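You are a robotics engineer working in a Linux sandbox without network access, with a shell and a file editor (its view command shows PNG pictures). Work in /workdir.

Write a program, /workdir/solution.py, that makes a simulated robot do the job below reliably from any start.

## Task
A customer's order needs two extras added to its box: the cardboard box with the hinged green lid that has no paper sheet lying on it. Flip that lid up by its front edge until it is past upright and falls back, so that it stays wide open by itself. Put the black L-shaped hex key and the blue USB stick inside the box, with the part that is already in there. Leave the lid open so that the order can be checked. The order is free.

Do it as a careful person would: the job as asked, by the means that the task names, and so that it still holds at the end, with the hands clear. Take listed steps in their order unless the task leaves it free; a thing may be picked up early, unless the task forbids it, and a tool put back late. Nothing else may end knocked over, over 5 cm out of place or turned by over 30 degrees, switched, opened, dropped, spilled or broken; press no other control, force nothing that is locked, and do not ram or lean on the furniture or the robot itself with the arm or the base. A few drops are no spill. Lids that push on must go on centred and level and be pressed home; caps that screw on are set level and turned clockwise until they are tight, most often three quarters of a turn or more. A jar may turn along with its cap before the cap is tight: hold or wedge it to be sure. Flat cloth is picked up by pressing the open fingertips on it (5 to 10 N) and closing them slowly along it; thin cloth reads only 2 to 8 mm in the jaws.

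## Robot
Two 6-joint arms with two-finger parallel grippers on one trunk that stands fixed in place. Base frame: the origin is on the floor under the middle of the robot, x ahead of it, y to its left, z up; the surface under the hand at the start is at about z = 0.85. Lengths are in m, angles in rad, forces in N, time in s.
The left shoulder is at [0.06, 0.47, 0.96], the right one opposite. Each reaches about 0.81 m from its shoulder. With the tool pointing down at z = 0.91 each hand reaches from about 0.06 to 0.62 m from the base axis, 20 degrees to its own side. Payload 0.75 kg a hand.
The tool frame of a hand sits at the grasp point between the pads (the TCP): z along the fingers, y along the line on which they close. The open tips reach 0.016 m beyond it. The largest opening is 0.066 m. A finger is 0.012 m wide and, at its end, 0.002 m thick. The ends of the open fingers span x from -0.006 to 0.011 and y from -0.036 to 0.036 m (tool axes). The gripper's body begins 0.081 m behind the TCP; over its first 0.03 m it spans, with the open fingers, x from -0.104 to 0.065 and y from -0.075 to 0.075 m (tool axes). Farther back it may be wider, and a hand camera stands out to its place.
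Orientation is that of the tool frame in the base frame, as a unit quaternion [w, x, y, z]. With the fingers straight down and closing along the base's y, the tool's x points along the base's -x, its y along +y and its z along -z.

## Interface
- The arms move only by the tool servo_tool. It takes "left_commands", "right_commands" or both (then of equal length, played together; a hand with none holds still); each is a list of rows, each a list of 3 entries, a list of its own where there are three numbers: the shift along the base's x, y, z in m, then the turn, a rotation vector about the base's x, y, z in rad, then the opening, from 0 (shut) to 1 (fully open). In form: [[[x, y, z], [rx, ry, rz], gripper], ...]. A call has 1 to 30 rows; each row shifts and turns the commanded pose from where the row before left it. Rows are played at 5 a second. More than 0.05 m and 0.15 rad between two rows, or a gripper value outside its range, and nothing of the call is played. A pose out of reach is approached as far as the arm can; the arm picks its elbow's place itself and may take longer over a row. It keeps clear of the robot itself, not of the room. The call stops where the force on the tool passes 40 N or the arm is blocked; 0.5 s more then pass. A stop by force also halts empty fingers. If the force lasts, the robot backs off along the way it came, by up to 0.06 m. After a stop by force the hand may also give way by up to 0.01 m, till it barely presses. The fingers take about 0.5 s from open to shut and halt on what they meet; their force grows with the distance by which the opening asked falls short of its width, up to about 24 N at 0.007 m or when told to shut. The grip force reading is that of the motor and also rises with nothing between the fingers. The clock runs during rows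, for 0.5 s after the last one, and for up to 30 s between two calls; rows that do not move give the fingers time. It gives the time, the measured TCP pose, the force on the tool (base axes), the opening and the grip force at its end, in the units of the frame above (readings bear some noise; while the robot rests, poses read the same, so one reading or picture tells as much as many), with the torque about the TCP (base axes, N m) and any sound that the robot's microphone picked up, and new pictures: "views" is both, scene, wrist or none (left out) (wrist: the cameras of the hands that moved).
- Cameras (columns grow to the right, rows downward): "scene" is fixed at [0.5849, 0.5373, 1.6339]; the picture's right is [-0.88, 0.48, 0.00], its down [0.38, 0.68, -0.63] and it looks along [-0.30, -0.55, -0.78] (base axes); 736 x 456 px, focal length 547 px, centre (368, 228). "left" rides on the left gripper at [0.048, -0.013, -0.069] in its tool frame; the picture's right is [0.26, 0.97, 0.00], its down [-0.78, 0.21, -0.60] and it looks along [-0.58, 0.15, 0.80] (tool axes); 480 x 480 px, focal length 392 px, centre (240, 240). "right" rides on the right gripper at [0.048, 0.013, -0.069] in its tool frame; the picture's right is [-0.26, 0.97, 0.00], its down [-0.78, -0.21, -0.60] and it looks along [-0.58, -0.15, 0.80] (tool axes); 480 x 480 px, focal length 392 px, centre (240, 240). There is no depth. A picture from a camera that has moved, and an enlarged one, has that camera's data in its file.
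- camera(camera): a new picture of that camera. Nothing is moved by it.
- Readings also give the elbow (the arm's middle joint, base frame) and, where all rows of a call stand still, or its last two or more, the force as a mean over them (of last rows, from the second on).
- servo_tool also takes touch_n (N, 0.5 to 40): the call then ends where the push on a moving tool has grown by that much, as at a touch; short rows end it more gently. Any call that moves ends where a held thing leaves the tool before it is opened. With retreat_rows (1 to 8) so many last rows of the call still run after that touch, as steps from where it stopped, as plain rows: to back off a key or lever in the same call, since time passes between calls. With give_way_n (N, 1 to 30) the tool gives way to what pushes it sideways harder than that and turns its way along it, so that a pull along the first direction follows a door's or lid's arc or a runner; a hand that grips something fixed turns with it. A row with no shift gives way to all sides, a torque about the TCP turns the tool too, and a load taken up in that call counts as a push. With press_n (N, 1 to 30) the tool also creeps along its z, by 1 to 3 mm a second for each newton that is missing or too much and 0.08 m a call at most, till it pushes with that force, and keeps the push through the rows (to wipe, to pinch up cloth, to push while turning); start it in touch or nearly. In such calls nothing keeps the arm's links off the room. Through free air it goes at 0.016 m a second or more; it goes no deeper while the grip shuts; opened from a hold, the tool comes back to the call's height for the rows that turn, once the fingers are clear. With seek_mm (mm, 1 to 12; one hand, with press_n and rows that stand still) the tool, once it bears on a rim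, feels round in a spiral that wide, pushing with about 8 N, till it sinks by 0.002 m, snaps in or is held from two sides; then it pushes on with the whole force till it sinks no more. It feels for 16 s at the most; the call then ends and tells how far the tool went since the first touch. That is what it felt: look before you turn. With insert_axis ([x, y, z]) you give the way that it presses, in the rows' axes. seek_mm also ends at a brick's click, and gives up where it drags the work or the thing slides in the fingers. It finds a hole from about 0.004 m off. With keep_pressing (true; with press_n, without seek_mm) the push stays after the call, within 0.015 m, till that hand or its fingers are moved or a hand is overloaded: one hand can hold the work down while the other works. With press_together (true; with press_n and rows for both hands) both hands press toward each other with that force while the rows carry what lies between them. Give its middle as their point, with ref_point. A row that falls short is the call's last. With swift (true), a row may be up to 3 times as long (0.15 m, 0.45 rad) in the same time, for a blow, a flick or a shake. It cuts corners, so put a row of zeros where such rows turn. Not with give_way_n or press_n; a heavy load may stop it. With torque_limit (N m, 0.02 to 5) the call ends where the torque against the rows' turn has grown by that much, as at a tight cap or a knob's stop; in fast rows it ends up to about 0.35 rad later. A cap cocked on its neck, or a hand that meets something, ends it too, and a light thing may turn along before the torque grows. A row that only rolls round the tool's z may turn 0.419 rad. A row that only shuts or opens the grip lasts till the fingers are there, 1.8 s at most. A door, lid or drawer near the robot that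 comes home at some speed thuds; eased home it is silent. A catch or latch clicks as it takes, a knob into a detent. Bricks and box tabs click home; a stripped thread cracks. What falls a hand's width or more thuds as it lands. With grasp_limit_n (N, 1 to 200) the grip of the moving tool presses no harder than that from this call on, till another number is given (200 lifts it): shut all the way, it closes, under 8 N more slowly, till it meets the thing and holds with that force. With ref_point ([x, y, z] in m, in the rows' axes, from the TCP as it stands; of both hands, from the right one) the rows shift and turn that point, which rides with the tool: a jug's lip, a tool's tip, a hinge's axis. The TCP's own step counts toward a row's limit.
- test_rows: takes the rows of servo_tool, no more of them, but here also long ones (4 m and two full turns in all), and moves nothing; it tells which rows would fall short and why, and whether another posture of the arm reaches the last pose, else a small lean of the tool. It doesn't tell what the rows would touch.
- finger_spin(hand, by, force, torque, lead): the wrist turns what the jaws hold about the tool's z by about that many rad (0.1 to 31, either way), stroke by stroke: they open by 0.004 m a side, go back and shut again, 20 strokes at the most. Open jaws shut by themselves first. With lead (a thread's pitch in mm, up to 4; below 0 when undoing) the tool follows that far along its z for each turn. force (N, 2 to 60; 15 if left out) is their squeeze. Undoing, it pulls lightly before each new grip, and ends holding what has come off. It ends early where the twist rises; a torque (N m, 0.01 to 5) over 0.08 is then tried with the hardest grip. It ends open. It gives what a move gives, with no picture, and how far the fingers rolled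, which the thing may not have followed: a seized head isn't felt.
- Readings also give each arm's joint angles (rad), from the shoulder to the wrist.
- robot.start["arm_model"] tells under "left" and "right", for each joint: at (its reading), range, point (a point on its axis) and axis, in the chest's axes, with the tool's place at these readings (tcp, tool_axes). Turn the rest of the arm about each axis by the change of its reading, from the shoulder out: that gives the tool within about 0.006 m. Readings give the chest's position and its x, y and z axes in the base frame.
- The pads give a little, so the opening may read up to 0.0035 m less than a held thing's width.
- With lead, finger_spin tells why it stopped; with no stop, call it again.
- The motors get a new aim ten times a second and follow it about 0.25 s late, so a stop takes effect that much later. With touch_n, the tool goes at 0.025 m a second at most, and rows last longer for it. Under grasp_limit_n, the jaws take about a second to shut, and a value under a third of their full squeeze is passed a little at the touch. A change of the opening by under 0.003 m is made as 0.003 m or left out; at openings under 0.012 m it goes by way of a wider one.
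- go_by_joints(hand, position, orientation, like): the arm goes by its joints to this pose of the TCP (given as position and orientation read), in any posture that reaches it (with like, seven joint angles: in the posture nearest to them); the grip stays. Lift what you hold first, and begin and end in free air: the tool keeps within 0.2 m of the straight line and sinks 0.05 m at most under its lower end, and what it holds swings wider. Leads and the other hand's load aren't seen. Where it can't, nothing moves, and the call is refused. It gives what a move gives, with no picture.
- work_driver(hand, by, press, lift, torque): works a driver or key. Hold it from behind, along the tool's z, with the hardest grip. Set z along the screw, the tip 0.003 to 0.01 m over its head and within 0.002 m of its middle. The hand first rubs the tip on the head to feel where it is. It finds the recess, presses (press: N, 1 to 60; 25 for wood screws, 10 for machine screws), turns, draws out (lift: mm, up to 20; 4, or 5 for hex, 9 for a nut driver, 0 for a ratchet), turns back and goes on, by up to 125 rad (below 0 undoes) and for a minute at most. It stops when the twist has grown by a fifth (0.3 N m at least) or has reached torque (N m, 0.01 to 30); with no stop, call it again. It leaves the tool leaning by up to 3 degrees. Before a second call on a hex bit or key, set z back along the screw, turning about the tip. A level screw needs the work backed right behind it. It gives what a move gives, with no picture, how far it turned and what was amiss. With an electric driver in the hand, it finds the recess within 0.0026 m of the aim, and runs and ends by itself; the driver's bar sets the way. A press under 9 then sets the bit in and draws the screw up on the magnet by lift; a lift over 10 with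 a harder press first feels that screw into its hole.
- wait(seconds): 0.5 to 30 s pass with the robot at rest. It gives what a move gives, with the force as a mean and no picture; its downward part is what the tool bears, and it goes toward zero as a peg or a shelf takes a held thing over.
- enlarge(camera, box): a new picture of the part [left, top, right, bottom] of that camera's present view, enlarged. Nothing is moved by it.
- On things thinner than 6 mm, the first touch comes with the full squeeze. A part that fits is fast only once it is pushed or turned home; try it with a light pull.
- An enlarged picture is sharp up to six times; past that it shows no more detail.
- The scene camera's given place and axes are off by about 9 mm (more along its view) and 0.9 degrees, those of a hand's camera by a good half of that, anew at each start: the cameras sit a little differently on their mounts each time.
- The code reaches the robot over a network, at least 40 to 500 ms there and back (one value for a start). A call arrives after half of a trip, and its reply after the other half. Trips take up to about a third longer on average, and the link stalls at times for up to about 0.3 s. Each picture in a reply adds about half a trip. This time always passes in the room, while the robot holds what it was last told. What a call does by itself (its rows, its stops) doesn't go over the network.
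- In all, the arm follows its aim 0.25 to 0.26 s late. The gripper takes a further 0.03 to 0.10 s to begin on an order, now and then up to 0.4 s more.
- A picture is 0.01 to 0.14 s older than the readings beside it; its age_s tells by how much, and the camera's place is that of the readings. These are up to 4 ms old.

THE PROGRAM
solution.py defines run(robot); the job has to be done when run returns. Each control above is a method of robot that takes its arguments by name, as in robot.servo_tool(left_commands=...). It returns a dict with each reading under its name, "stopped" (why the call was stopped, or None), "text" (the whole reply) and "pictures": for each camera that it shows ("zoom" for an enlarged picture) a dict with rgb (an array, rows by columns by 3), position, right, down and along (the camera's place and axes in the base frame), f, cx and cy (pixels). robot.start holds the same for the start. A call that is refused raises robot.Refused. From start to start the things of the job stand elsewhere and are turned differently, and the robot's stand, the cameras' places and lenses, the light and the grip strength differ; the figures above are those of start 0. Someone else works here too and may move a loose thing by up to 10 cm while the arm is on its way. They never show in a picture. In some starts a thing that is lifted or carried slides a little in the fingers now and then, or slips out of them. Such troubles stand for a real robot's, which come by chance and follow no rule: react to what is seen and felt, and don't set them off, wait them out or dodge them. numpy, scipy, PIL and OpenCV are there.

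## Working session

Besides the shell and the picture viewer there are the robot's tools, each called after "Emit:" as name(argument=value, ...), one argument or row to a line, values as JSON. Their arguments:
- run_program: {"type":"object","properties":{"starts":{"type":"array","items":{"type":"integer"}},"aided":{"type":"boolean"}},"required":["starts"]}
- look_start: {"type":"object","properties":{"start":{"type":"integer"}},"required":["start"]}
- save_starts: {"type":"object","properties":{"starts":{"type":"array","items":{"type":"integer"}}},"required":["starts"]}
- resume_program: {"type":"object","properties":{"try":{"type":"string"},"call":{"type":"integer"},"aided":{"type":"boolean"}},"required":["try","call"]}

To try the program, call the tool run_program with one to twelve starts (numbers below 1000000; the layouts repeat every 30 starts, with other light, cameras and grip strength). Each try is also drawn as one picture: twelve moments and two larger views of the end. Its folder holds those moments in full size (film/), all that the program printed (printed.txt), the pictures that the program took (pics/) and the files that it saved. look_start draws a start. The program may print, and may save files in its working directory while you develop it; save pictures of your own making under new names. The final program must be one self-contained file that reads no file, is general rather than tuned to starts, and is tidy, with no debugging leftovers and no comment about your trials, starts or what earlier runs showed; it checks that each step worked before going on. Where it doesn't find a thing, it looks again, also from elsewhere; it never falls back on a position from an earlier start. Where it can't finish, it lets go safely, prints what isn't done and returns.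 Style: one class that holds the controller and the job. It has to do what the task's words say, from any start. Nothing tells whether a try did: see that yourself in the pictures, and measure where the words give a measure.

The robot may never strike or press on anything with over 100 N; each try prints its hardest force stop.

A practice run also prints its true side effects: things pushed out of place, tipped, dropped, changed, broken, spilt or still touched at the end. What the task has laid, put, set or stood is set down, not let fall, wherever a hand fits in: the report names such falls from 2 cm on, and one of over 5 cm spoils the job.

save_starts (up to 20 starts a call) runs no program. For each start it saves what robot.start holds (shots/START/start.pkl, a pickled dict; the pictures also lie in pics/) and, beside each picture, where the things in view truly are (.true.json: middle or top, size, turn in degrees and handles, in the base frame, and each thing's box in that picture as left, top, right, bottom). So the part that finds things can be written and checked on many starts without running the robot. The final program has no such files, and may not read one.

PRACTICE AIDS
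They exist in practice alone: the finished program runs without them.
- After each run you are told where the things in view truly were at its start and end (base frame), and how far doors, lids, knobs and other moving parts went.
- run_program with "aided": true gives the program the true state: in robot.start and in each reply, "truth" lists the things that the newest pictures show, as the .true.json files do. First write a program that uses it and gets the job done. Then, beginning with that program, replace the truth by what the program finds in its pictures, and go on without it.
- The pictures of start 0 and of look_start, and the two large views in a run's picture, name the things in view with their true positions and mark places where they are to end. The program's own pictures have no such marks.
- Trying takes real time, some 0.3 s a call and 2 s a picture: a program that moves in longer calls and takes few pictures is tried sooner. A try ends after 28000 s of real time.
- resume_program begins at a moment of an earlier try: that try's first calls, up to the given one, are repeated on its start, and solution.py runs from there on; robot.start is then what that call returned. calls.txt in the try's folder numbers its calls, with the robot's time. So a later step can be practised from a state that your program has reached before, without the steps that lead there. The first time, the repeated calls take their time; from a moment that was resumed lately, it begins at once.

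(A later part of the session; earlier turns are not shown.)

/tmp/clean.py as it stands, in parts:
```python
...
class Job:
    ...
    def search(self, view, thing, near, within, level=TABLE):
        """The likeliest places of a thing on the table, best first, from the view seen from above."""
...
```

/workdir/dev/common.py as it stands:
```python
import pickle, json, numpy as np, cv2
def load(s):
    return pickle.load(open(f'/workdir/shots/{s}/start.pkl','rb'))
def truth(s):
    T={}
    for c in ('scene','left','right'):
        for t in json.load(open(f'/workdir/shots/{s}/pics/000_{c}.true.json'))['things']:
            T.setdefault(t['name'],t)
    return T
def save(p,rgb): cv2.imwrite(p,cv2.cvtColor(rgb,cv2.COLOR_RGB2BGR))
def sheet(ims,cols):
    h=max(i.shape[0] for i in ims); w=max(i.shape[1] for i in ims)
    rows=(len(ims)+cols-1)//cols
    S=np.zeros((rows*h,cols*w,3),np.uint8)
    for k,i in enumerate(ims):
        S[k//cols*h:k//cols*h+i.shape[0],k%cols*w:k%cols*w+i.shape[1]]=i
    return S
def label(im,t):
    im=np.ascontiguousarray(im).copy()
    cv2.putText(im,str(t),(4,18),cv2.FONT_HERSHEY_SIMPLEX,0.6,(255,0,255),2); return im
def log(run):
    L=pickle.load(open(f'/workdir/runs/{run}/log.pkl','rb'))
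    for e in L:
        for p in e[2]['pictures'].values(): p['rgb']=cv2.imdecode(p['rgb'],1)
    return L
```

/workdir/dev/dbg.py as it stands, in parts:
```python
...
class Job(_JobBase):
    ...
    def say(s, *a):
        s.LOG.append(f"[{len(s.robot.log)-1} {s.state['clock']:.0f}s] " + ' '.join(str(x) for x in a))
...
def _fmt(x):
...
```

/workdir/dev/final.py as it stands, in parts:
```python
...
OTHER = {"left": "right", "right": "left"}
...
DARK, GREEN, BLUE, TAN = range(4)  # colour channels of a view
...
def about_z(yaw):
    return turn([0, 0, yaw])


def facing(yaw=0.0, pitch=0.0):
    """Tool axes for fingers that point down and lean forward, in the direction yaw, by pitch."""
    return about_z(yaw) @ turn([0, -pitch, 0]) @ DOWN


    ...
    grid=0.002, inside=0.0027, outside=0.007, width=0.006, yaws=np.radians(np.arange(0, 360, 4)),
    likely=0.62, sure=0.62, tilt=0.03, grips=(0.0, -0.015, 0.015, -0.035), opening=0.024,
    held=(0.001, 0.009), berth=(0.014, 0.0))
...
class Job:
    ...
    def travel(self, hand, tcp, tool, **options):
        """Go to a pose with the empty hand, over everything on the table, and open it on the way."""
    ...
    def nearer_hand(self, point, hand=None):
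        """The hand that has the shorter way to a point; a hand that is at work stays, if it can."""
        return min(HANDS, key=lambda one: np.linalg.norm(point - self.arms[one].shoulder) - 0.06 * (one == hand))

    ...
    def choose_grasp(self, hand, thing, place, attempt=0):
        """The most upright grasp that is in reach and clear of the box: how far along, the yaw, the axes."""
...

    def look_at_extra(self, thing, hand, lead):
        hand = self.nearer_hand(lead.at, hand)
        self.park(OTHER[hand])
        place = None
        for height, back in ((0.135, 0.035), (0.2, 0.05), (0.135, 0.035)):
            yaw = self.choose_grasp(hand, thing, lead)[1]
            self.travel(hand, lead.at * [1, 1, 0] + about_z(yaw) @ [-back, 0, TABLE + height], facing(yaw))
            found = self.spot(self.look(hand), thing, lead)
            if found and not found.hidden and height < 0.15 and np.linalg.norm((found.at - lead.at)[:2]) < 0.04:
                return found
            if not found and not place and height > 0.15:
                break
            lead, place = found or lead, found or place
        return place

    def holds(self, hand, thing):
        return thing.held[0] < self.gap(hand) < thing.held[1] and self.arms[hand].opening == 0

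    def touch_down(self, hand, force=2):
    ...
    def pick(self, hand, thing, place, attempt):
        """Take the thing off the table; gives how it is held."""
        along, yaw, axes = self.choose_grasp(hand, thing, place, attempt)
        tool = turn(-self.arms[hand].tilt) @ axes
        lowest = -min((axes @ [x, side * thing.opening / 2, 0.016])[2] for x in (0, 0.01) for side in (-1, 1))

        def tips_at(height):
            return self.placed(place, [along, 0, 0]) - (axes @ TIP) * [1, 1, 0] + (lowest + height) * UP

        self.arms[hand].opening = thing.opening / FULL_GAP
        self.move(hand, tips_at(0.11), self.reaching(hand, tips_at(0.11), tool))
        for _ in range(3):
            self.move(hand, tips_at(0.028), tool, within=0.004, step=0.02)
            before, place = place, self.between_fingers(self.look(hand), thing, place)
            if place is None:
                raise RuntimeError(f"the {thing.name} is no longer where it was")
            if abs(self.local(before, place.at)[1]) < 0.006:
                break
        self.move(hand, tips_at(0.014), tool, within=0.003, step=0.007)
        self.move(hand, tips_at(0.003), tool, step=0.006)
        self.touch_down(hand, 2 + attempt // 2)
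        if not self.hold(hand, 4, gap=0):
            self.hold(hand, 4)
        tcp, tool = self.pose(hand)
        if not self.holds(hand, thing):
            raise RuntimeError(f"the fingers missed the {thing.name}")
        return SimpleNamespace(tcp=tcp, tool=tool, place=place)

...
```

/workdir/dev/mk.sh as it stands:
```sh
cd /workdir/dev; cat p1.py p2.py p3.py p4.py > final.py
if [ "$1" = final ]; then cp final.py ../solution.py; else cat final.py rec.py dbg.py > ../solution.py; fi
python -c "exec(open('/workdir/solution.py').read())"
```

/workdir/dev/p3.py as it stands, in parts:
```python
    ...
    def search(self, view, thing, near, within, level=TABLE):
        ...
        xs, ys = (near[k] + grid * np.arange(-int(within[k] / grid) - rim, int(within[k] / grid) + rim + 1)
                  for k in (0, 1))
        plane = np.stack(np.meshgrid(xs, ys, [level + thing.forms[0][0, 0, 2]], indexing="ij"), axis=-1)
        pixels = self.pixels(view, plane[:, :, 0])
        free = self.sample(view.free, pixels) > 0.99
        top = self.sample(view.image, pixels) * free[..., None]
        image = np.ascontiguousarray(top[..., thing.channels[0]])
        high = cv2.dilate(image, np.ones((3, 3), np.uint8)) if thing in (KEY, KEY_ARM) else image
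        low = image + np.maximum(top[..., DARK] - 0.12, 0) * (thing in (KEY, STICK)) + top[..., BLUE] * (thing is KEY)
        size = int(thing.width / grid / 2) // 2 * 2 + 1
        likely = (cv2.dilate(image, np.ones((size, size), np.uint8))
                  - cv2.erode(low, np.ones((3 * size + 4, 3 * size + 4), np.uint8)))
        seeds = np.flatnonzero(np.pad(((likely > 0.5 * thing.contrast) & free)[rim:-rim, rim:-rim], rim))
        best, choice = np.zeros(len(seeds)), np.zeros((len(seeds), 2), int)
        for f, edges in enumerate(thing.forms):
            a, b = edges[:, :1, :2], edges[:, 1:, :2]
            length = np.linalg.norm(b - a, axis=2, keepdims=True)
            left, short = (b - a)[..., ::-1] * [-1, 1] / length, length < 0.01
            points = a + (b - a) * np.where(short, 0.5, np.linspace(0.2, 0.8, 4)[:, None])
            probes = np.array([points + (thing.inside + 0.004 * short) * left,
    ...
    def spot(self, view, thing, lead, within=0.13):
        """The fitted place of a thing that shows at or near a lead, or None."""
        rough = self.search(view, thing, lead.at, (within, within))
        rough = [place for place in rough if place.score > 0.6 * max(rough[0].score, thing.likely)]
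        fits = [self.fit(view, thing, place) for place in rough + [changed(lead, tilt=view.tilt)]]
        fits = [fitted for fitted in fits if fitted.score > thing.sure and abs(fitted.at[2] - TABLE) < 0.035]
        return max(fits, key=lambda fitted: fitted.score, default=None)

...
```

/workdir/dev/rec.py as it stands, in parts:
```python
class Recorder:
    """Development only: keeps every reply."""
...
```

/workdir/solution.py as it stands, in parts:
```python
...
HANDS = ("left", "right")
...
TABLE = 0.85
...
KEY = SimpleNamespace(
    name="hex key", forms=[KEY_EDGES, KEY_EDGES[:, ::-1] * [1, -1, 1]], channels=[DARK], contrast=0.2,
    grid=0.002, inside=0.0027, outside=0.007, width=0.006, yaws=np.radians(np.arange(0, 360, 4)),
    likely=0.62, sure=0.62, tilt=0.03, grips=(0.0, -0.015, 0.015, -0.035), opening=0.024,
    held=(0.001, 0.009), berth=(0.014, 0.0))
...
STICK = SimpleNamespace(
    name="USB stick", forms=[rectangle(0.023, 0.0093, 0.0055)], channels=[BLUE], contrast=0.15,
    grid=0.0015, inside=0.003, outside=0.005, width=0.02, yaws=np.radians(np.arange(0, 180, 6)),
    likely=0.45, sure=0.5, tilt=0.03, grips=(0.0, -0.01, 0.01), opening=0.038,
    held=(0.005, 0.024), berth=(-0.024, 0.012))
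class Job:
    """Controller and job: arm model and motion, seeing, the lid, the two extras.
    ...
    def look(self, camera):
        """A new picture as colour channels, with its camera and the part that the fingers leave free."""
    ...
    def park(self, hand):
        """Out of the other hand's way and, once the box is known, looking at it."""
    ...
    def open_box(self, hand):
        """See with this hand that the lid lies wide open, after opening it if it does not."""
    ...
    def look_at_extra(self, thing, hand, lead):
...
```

View /workdir/v/a.png

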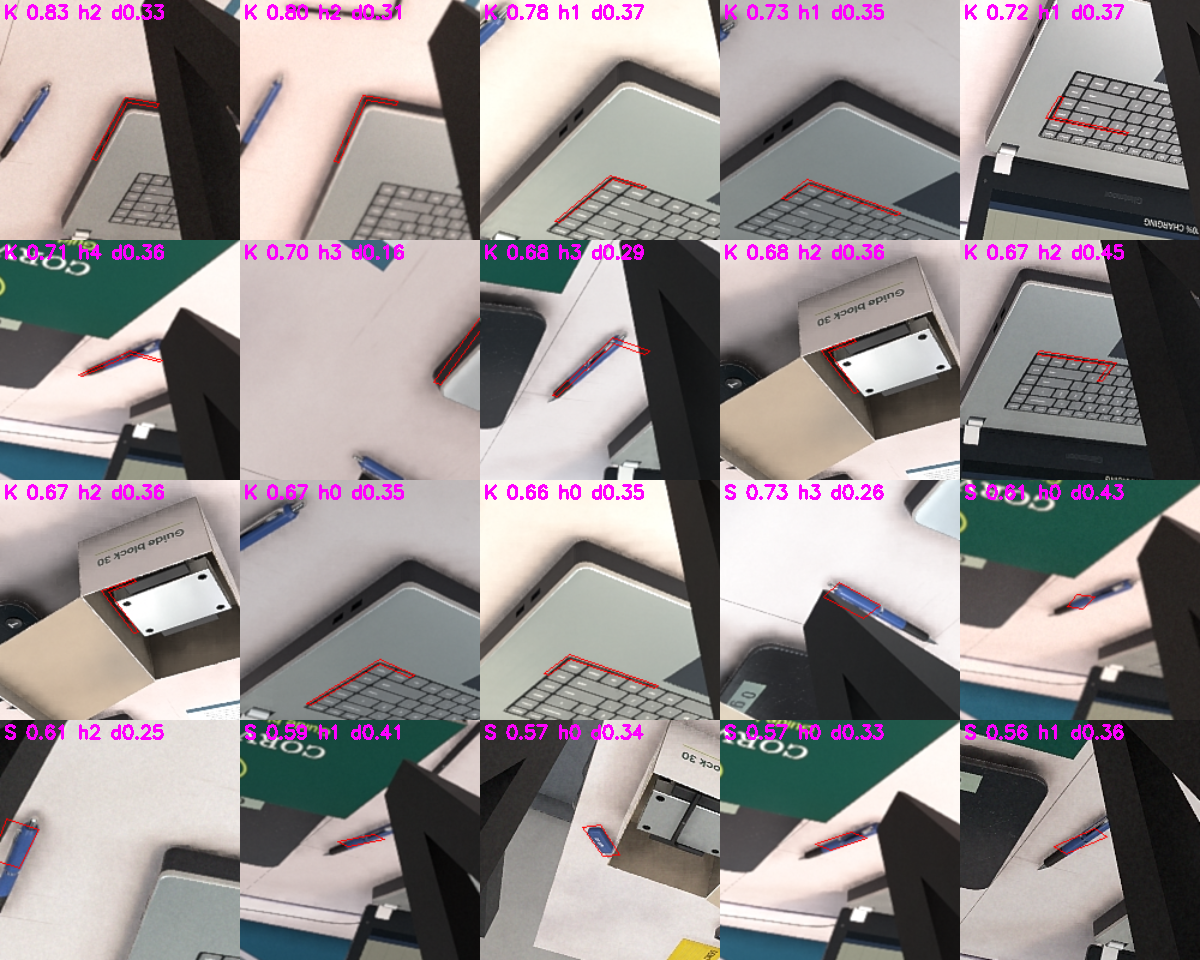

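```bash
cd /workdir/dev; cat > probe.py <<'E'


def run(robot):
    np.set_printoptions(precision=1, suppress=True, linewidth=200)
    rb = Recorder(robot)
    try:
        J = Job(rb)
        for hand in HANDS: J.look(hand)
        J.open_box('left')
        b = np.array([*rb.log[0][2]['truth']['large stock box']['centre'][:2], TABLE])
        for th, dx, dy, yaw in ((KEY, .21, .29, 180), (KEY, .21, .31, 90), (KEY, .26, .37, 90), (KEY, .26, .33, 0), (KEY, .02, .42, 90), (KEY, .2, .17, -10),
                                (STICK, .2, .18, 170), (STICK, .23, .17, 170), (STICK, .0, .45, 0), (KEY, .17, -.01, 90), (KEY, .15, -.26, 260), (KEY, .2, -.19, 176),
                                (STICK, .17, -.26, 90), (KEY, .17, -.41, 90)):
            lead = SimpleNamespace(at=b + [dx, dy, 0], yaw=np.radians(yaw), tilt=np.zeros(3), edges=th.forms[0], score=0)
            J.say('PROBE', th.name, dx, dy)
            try: J.say('RESULT', _fmt(J.look_at_extra(th, 'left', lead)))
            except RuntimeError as e: J.say('RESULT !', e)
        for hand in HANDS: J.park(hand)
    finally:
        rb.save(); open('dbg.txt', 'w').write('\n'.join(Job.LOG) + '\n')
E
bash mk.sh; cat probe.py >> ../solution.py; python -c "
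from common import *
print(log('021_start106')[0][2]['truth'].keys())
ims=[label(cv2.resize(log('019_start82')[i][2]['pictures']['left']['rgb'],(360,360)),i) for i in (29,31,33)]
save('/workdir/v/a.png',sheet(ims,3))"; grep "spot (view, hex" ../runs/019_start82/dbg.txt | cut -c1-200
```

```text
dict_keys(['large stock box lid', 'hex key', 'usb stick', 'large stock box'])
[29 46s] spot (view, hex key, <[328.  309.1 850. ] yaw 232 tilt [0. 0.] s 0.98 h ->) -> <[318.1 312.7 848.5] yaw 225 tilt [-3.9  5.4] s 0.90 h 1>  
[31 52s] spot (view, hex key, <[318.1 312.7 848.5] yaw 225 tilt [-3.9  5.4] s 0.90 h 1>) -> <[330.4 298.8 849.4] yaw 227 tilt [-4.5  4.8] s 0.95 h 0>  
[33 59s] spot (view, hex key, <[330.4 298.8 849.4] yaw 227 tilt [-4.5  4.8] s 0.95 h 0>) -> <[320.  310.7 848.2] yaw 226 tilt [-4.2  5.2] s 0.90 h 1>  
```

View /workdir/v/a.png

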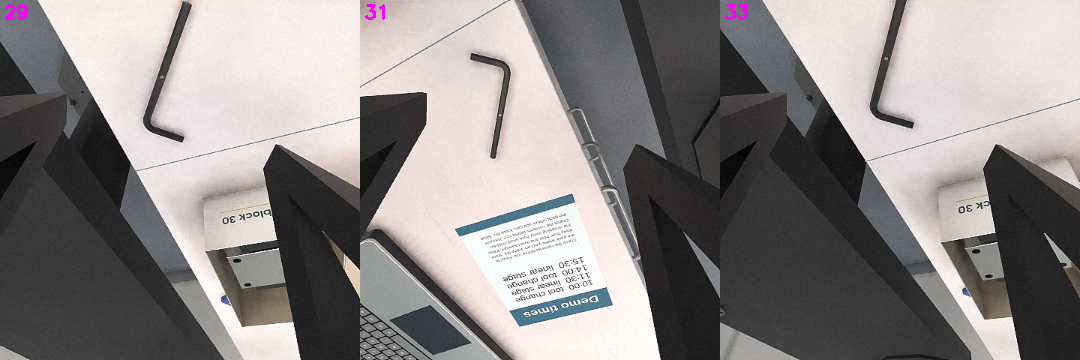

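Emit:
run_program(
  starts=[106,62,70],
  aided=true,
)

```text
start 106: the program ran to its end; ended at 120 s after 81 calls; force stops 0; side effects: none; picture: runs/025_start106/film.png
truly, at the start (base frame, m): large stock box lid middle [0.356, 0.1, 0.91], turned to -0.0 degrees (shut 0.0, open 165.0); hex key middle [0.294, 0.326, 0.852], turned -104.0 degrees; usb stick middle [0.325, -0.202, 0.854], turned -8.0 degrees; large stock box middle [0.36, 0.1, 0.88], turned -90.0 degrees; rubber stamp middle [0.53, -0.04, 0.889], turned -82.0 degrees; kitchen scale tare button middle [0.527, 0.071, 0.869], slid to -0.0 (shut 0.0, open 0.002); demo flyer middle [0.385, 0.52, 0.85], its own corners [[0.3, 0.423, 0.85], [0.448, 0.408, 0.85], [0.47, 0.617, 0.85], [0.322, 0.632, 0.85]], 100% lying open; ink pad middle [0.59, -0.14, 0.858], turned -94.0 degrees; pen middle [0.59, 0.27, 0.855], turned -10.0 degrees; index card middle [0.53, -0.32, 0.851], turned -85.0 degrees; grey laptop right key middle [0.625, 0.423, 0.873], slid to -0.0 (shut 0.0, open 0.002); kitchen scale middle [0.61, 0.13, 0.859], turned -87.0 degrees; grey laptop down key middle [0.625, 0.441, 0.873], slid to -0.0 (shut 0.0, open 0.002)
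truly, at the end (base frame, m): large stock box lid middle [0.484, 0.099, 0.929], turned to 164.6 degrees (shut 0.0, open 165.0); hex key middle [0.294, 0.326, 0.852], turned -104.0 degrees; usb stick middle [0.325, -0.202, 0.854], turned -8.0 degrees; demo flyer middle [0.385, 0.52, 0.85], its own corners [[0.3, 0.423, 0.85], [0.448, 0.408, 0.85], [0.47, 0.617, 0.85], [0.322, 0.632, 0.85]], 100% lying open; lid middle [0.54, -0.46, 1.06], turned -70.0 degrees; index card middle [0.53, -0.32, 0.851], turned -85.0 degrees; rubber stamp middle [0.53, -0.04, 0.889], turned -82.0 degrees; ink pad middle [0.59, -0.14, 0.858], turned -94.0 degrees; water bottle middle [0.54, -0.46, 0.956], turned -70.0 degrees; grey laptop right key middle [0.625, 0.423, 0.873], slid to -0.0 (shut 0.0, open 0.002); grey laptop down key middle [0.625, 0.441, 0.873], slid to -0.0 (shut 0.0, open 0.002); grey laptop up key middle [0.624, 0.459, 0.873], slid to -0.0 (shut 0.0, open 0.002); large guide block middle [0.371, 0.097, 0.87], turned -87.0 degrees; large stock box middle [0.371, 0.097, 0.88], turned -89.0 degrees; pen middle [0.59, 0.27, 0.855], turned -10.0 degrees; grey laptop left key middle [0.624, 0.477, 0.873], slid to -0.0 (shut 0.0, open 0.002)
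truly, parts that move: large stock box lid turns from 0 (shut) to 165 (open) degrees: -0 at the start, -0 to 164.6 on the way, 164.6 at the end; kitchen scale tare button slides from 0 (shut) to 2 (open) mm: -0 at the start, -0 to -0 on the way, -0 at the end; grey laptop right key slides from 0 (shut) to 2 (open) mm: -0 at the start, -0 to -0 on the way, -0 at the end; grey laptop down key slides from 0 (shut) to 2 (open) mm: -0 at the start, -0 to -0 on the way, -0 at the end; grey laptop up key slides from 0 (shut) to 2 (open) mm: -0 at the start, -0 to -0 on the way, -0 at the end; grey laptop left key slides from 0 (shut) to 2 (open) mm: -0 at the start, -0 to -0 on the way, -0 at the end; grey laptop ctrl key slides from 0 (shut) to 2 (open) mm: -0 at the start, -0 to -0 on the way, -0 at the end; grey laptop end key slides from 0 (shut) to 2 (open) mm: -0 at the start, -0 to -0 on the way, -0 at the end

start 62: the program ran to its end; ended at 135 s after 84 calls; force stops 0; side effects: none; picture: runs/025_start62/film.png
truly, at the start (base frame, m): large stock box lid middle [0.306, 0.05, 0.91], turned to -0.0 degrees (shut 0.0, open 165.0); hex key middle [0.35, 0.205, 0.852], turned 14.0 degrees; usb stick middle [0.273, -0.176, 0.854], turned -82.0 degrees; large stock box middle [0.31, 0.05, 0.88], turned -90.0 degrees; rubber stamp middle [0.48, -0.09, 0.889], turned -82.0 degrees; kitchen scale tare button middle [0.477, 0.02, 0.869], slid to -0.0 (shut 0.0, open 0.002); ink pad middle [0.54, -0.19, 0.858], turned -94.0 degrees; pen middle [0.54, 0.22, 0.855], turned -10.0 degrees; kitchen scale middle [0.56, 0.08, 0.859], turned -87.0 degrees; demo flyer middle [0.335, 0.47, 0.85], its own corners [[0.251, 0.373, 0.85], [0.398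, 0.358, 0.85], [0.42, 0.567, 0.85], [0.272, 0.582, 0.85]], 100% lying open; index card middle [0.48, -0.37, 0.851], turned -85.0 degrees
truly, at the end (base frame, m): large stock box lid middle [0.434, 0.045, 0.929], turned to 165.0 degrees (shut 0.0, open 165.0); hex key middle [0.35, 0.205, 0.852], turned 14.0 degrees; large stock box top [0.322, 0.049, 0.852], turned -92.0 degrees; usb stick middle [0.273, -0.176, 0.854], turned -82.0 degrees; demo flyer middle [0.335, 0.47, 0.85], its own corners [[0.251, 0.373, 0.85], [0.398, 0.358, 0.85], [0.42, 0.567, 0.85], [0.272, 0.582, 0.85]], 100% lying open; rubber stamp middle [0.48, -0.09, 0.889], turned -82.0 degrees; ink pad middle [0.54, -0.19, 0.858], turned -94.0 degrees; large guide block middle [0.322, 0.049, 0.87], turned -90.0 degrees; large stock box middle [0.322, 0.049, 0.88], turned -92.0 degrees; grey laptop right key middle [0.575, 0.373, 0.873], slid to -0.0 (shut 0.0, open 0.002); grey laptop down key middle [0.575, 0.391, 0.873], slid to -0.0 (shut 0.0, open 0.002); grey laptop up key middle [0.574, 0.409, 0.873], slid to -0.0 (shut 0.0, open 0.002); pen middle [0.54, 0.22, 0.855], turned -10.0 degrees; grey laptop left key middle [0.574, 0.426, 0.873], slid to -0.0 (shut 0.0, open 0.002); grey laptop ctrl key middle [0.574, 0.444, 0.873], slid to -0.0 (shut 0.0, open 0.002); grey laptop alt key middle [0.574, 0.462, 0.873], slid to -0.0 (shut 0.0, open 0.002)
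truly, parts that move: large stock box lid turns from 0 (shut) to 165 (open) degrees: -0 at the start, -0 to 165 on the way, 165 at the end; kitchen scale tare button slides from 0 (shut) to 2 (open) mm: -0 at the start, -0 to -0 on the way, -0 at the end; grey laptop up key slides from 0 (shut) to 2 (open) mm: -0 at the start, -0 to -0 on the way, -0 at the end; grey laptop down key slides from 0 (shut) to 2 (open) mm: -0 at the start, -0 to -0 on the way, -0 at the end; grey laptop left key slides from 0 (shut) to 2 (open) mm: -0 at the start, -0 to -0 on the way, -0 at the end; grey laptop right key slides from 0 (shut) to 2 (open) mm: -0 at the start, -0 to -0 on the way, -0 at the end; grey laptop ctrl key slides from 0 (shut) to 2 (open) mm: -0 at the start, -0 to -0 on the way, -0 at the end; grey laptop alt key slides from 0 (shut) to 2 (open) mm: -0 at the start, -0 to -0 on the way, -0 at the end

start 70: the program ran to its end; ended at 129 s after 87 calls; force stops 0; side effects: none; picture: runs/025_start70/film.png
truly, at the start (base frame, m): large stock box lid middle [0.306, 0.0, 0.91], turned to -0.0 degrees (shut 0.0, open 165.0); hex key middle [0.348, 0.198, 0.852], turned -81.0 degrees; usb stick middle [0.405, -0.181, 0.854], turned 122.0 degrees; large stock box middle [0.31, 0.0, 0.88], turned -90.0 degrees; rubber stamp middle [0.48, -0.14, 0.889], turned -82.0 degrees; kitchen scale tare button middle [0.477, -0.03, 0.869], slid to -0.0 (shut 0.0, open 0.002); pen middle [0.54, 0.17, 0.855], turned -10.0 degrees; ink pad middle [0.54, -0.24, 0.858], turned -94.0 degrees; kitchen scale middle [0.56, 0.03, 0.859], turned -87.0 degrees; demo flyer middle [0.335, 0.42, 0.85], its own corners [[0.25, 0.323, 0.85], [0.398, 0.308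, 0.85], [0.42, 0.517, 0.85], [0.272, 0.532, 0.85]], 100% lying open; grey laptop right key middle [0.575, 0.323, 0.873], slid to -0.0 (shut 0.0, open 0.002); grey laptop down key middle [0.575, 0.341, 0.873], slid to -0.0 (shut 0.0, open 0.002); index card middle [0.48, -0.42, 0.851], turned -85.0 degrees
truly, at the end (base frame, m): large stock box lid middle [0.436, -0.007, 0.929], turned to 165.0 degrees (shut 0.0, open 165.0); hex key middle [0.348, 0.198, 0.852], turned -81.0 degrees; large stock box top [0.324, -0.001, 0.852], turned -93.0 degrees; usb stick middle [0.405, -0.181, 0.854], turned 122.0 degrees; demo flyer middle [0.335, 0.42, 0.85], its own corners [[0.25, 0.323, 0.85], [0.398, 0.308, 0.85], [0.42, 0.517, 0.85], [0.272, 0.532, 0.85]], 100% lying open; lid middle [0.49, -0.56, 1.06], turned -70.0 degrees; index card middle [0.48, -0.42, 0.851], turned -85.0 degrees; rubber stamp middle [0.48, -0.14, 0.889], turned -82.0 degrees; ink pad middle [0.54, -0.24, 0.858], turned -94.0 degrees; water bottle middle [0.49, -0.56, 0.956], turned -70.0 degrees; large guide block middle [0.323, -0.001, 0.87], turned -90.0 degrees; large stock box middle [0.324, -0.001, 0.88], turned -93.0 degrees; pen middle [0.54, 0.17, 0.855], turned -10.0 degrees; grey laptop shift key middle [0.592, 0.357, 0.873], slid to -0.0 (shut 0.0, open 0.002); grey laptop enter key middle [0.61, 0.352, 0.873], slid to -0.0 (shut 0.0, open 0.002); grey laptop space key middle [0.573, 0.472, 0.873], slid to -0.0 (shut 0.0, open 0.002)
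truly, parts that move: large stock box lid turns from 0 (shut) to 165 (open) degrees: -0 at the start, -0 to 165 on the way, 165 at the end; kitchen scale tare button slides from 0 (shut) to 2 (open) mm: -0 at the start, -0 to -0 on the way, -0 at the end; grey laptop right key slides from 0 (shut) to 2 (open) mm: -0 at the start, -0 to -0 on the way, -0 at the end; grey laptop down key slides from 0 (shut) to 2 (open) mm: -0 at the start, -0 to -0 on the way, -0 at the end; grey laptop left key slides from 0 (shut) to 2 (open) mm: -0 at the start, -0 to -0 on the way, -0 at the end; grey laptop up key slides from 0 (shut) to 2 (open) mm: -0 at the start, -0 to -0 on the way, -0 at the end; grey laptop space key slides from 0 (shut) to 2 (open) mm: -0 at the start, -0 to -0 on the way, -0 at the end; grey laptop shift key slides from 0 (shut) to 2 (open) mm: -0 at the start, -0 to -0 on the way, -0 at the end
```

```bash
cd /workdir; cp /tmp/clean.py solution.py; cd dev; for r in 106 62 70; do echo == $r; python - <<E
import re
T=open('/workdir/runs/025_start$r/dbg.txt').read().split('\n'); on=False; line=''
for l in T:
    if 'PROBE' in l: on=True; line=l.split('PROBE')[1]+':'; best=[]
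    elif on and re.search(r'\] fit ',l):
        m=re.search(r'-> <\[(.*?)\].* s (-?[\d.]+) h (\d)',l); best.append((float(m[2]),int(m[3])))
    elif on and '] spot' in l: line+=f" [{l[1:].split()[0]}] {max(best)[0]:.2f}h{max(best)[1]}"+('' if 'None' in l else '*'); best=[]
    elif 'RESULT' in l: print(line, '' if 'None' in l else l.split('RESULT')[1][:80])
E
done
```

```text
== 106
 hex key 0.21 0.29: [25] 0.49h0 [27] 0.45h0 
 hex key 0.21 0.31: [29] 0.35h1 [31] 0.41h0 
 hex key 0.26 0.37: [33] 0.60h0 [35] 0.52h0 
 hex key 0.26 0.33: [37] 0.42h0 [39] 0.42h0 
 hex key 0.02 0.42: [41] 0.44h0 [43] 0.23h0 
 hex key 0.2 0.17: [45] 0.55h2 [47] 0.42h1 
 USB stick 0.2 0.18: [49] 0.22h0 [51] 0.29h0 
 USB stick 0.23 0.17: [53] 0.20h0 [55] 0.18h0 
 USB stick 0.0 0.45: [57] 0.00h0 [59] 0.00h0 
 hex key 0.17 -0.01: [61] 0.06h3 [63] 0.09h3 
 hex key 0.15 -0.26: [66] 0.33h0 [68] 0.34h0 
 hex key 0.2 -0.19: [70] 0.32h0 [72] 0.34h0 
 USB stick 0.17 -0.26: [74] 0.25h0 [76] 0.26h0 
 hex key 0.17 -0.41: [78] 0.18h0 [80] 0.21h0 
== 62
 hex key 0.21 0.29: [25] 0.45h0 [27] 0.52h0 
 hex key 0.21 0.31: [29] 0.41h1 [31] 0.61h1 
 hex key 0.26 0.37: [33] 0.44h1 [35] 0.44h0 
 hex key 0.26 0.33: [37] 0.47h0 [39] 0.62h0* [41] 0.42h0  <[625.3 361.2 850.7] yaw -1 tilt [-2.4  1. ] s 0.62 h 0>
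 hex key 0.02 0.42: [43] 0.37h0 [45] 0.56h3 
 hex key 0.2 0.17: [47] 0.46h3 [49] 0.46h1 
 USB stick 0.2 0.18: [51] 0.23h0 [53] 0.26h0 
 USB stick 0.23 0.17: [55] 0.23h0 [57] 0.23h0 
 USB stick 0.0 0.45: [59] 0.01h0 [61] 0.01h0 
 hex key 0.17 -0.01: [63] 0.28h0 [66] 0.11h0 
 hex key 0.15 -0.26: [69] 0.31h0 [71] 0.35h0 
 hex key 0.2 -0.19: [73] 0.31h0 [75] 0.35h0 
 USB stick 0.17 -0.26: [77] 0.24h0 [79] 0.27h0 
 hex key 0.17 -0.41: [81] 0.45h3 [83] 0.41h3 
== 70
 hex key 0.21 0.29: [27] 0.49h0 [29] 0.47h0 
 hex key 0.21 0.31: [31] 0.44h0 [33] 0.47h0 
 hex key 0.26 0.37: [35] 0.57h0 [37] 0.65h0* [39] 0.49h4  <[691.6 398.4 854. ] yaw 269 tilt [ 5.8 -2.7] s 0.65 h 0>
 hex key 0.26 0.33: [41] 0.54h0 [43] 0.51h0 
 hex key 0.02 0.42: [45] 0.32h0 [47] 0.37h0 
 hex key 0.2 0.17: [49] 0.44h1 [51] 0.41h0 
 USB stick 0.2 0.18: [53] 0.22h0 [55] 0.25h0 
 USB stick 0.23 0.17: [57] 0.19h0 [59] 0.21h1 
 USB stick 0.0 0.45: [61] 0.01h0 [63] 0.00h0 
 hex key 0.17 -0.01: [65] 0.14h0 [69] 0.13h3 
 hex key 0.15 -0.26: [72] 0.52h2 [74] 0.49h2 
 hex key 0.2 -0.19: [76] 0.36h0 [78] 0.39h0 
 USB stick 0.17 -0.26: [80] 0.26h0 [82] 0.28h0 
 hex key 0.17 -0.41: [84] 0.21h1 [86] 0.20h0 
```

```bash
cd /workdir/dev; python - <<'E'
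p='p4.py'; s=open(p).read()
a=s.index("    def look_at_extra("); b=s.index("    def holds(")
s=s[:a]+'''    def look_at_extra(self, thing, hand, lead):
        """The place of a thing, once nearly all of its outline shows from close above; else None."""
        hand = self.nearer_hand(lead.at, hand)
        self.park(OTHER[hand])
        close = True
        for back in (0.035, 0.05, 0.05, 0.02):
            yaw = self.choose_grasp(hand, thing, lead)[1]
            offset = about_z(yaw) @ [-back, 0, TABLE + (0.135 if close else 0.2)]
            self.travel(hand, lead.at * [1, 1, 0] + offset, facing(yaw))
            found = self.spot(self.look(hand), thing, lead)
            if close and found and found.hidden < 2 and np.linalg.norm((found.at - lead.at)[:2]) < 0.04:
                return found
            if not (close or found):
                break
            lead, close = found or lead, found is not None
        return None

'''+s[b:]
s=s.replace("        along, yaw, axes = self.choose_grasp(hand, thing, place, attempt)","        along, _, axes = self.choose_grasp(hand, thing, place, attempt)")
open(p,'w').write(s)
p='p1.py'; s=open(p).read()
s=s.replace("likely=0.62, sure=0.62, tilt=0.03","likely=0.55, sure=0.72, tilt=0.03")
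open(p,'w').write(s)
p='p3.py'; s=open(p).read()
old="""        low = image + np.maximum(top[..., DARK] - 0.12, 0) * (thing in (KEY, STICK)) + top[..., BLUE] * (thing is KEY)
"""
new="""        low = image
        if thing in (KEY, STICK):  # they lie on the pale table, so a dark or blue surround speaks against them
            low = image + np.maximum(top[..., DARK] - 0.12, 0) + (top[..., BLUE] if thing is KEY else 0)
"""
assert old in s; open(p,'w').write(s.replace(old,new))
E
bash mk.sh; awk 'length>120{print FILENAME": "FNR}' final.py; grep -n "likely" final.py | cut -c1-160
```

```text
74:# where the search samples it. width: of its thickest part. yaws: the turns to try. likely, sure: the
80:    outside=0.012, width=LID, yaws=np.radians(np.arange(-48, 49, 6)), likely=0.2, sure=0.45, tilt=0.05)
83:    outside=0.009, width=LID, yaws=np.radians(np.arange(-48, 49, 4)), likely=0.5, sure=0.65, tilt=0.05)
87:    likely=0.55, sure=0.72, tilt=0.03, grips=(0.0, -0.015, 0.015, -0.035), opening=0.024,
91:    grid=0.001, inside=0.0027, outside=0.004, width=0.006, yaws=np.radians(np.arange(0, 180, 4)), likely=0.6)
95:    likely=0.45, sure=0.5, tilt=0.03, grips=(0.0, -0.01, 0.01), opening=0.038,
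368:        likely = (cv2.dilate(image, np.ones((size, size), np.uint8))
370:        seeds = np.flatnonzero(np.pad(((likely > 0.5 * thing.contrast) & free)[rim:-rim, rim:-rim], rim))
420:        rough = [place for place in rough if place.score > 0.6 * max(rough[0].score, thing.likely)]
524:            yield from self.likely_places(self.look(camera), thing)
529:                yield from self.likely_places(self.look(hand), thing)
531:    def likely_places(self, view, thing):
535:                  if place.score > thing.likely]
850:        return bool(places) and places[0].score > KEY_ARM.likely
```

```bash
cd /workdir/dev; sed -i 's/likely=0.55, sure=0.72/likely=0.62, sure=0.72/' p1.py; bash mk.sh; echo built
```

```text
built
```

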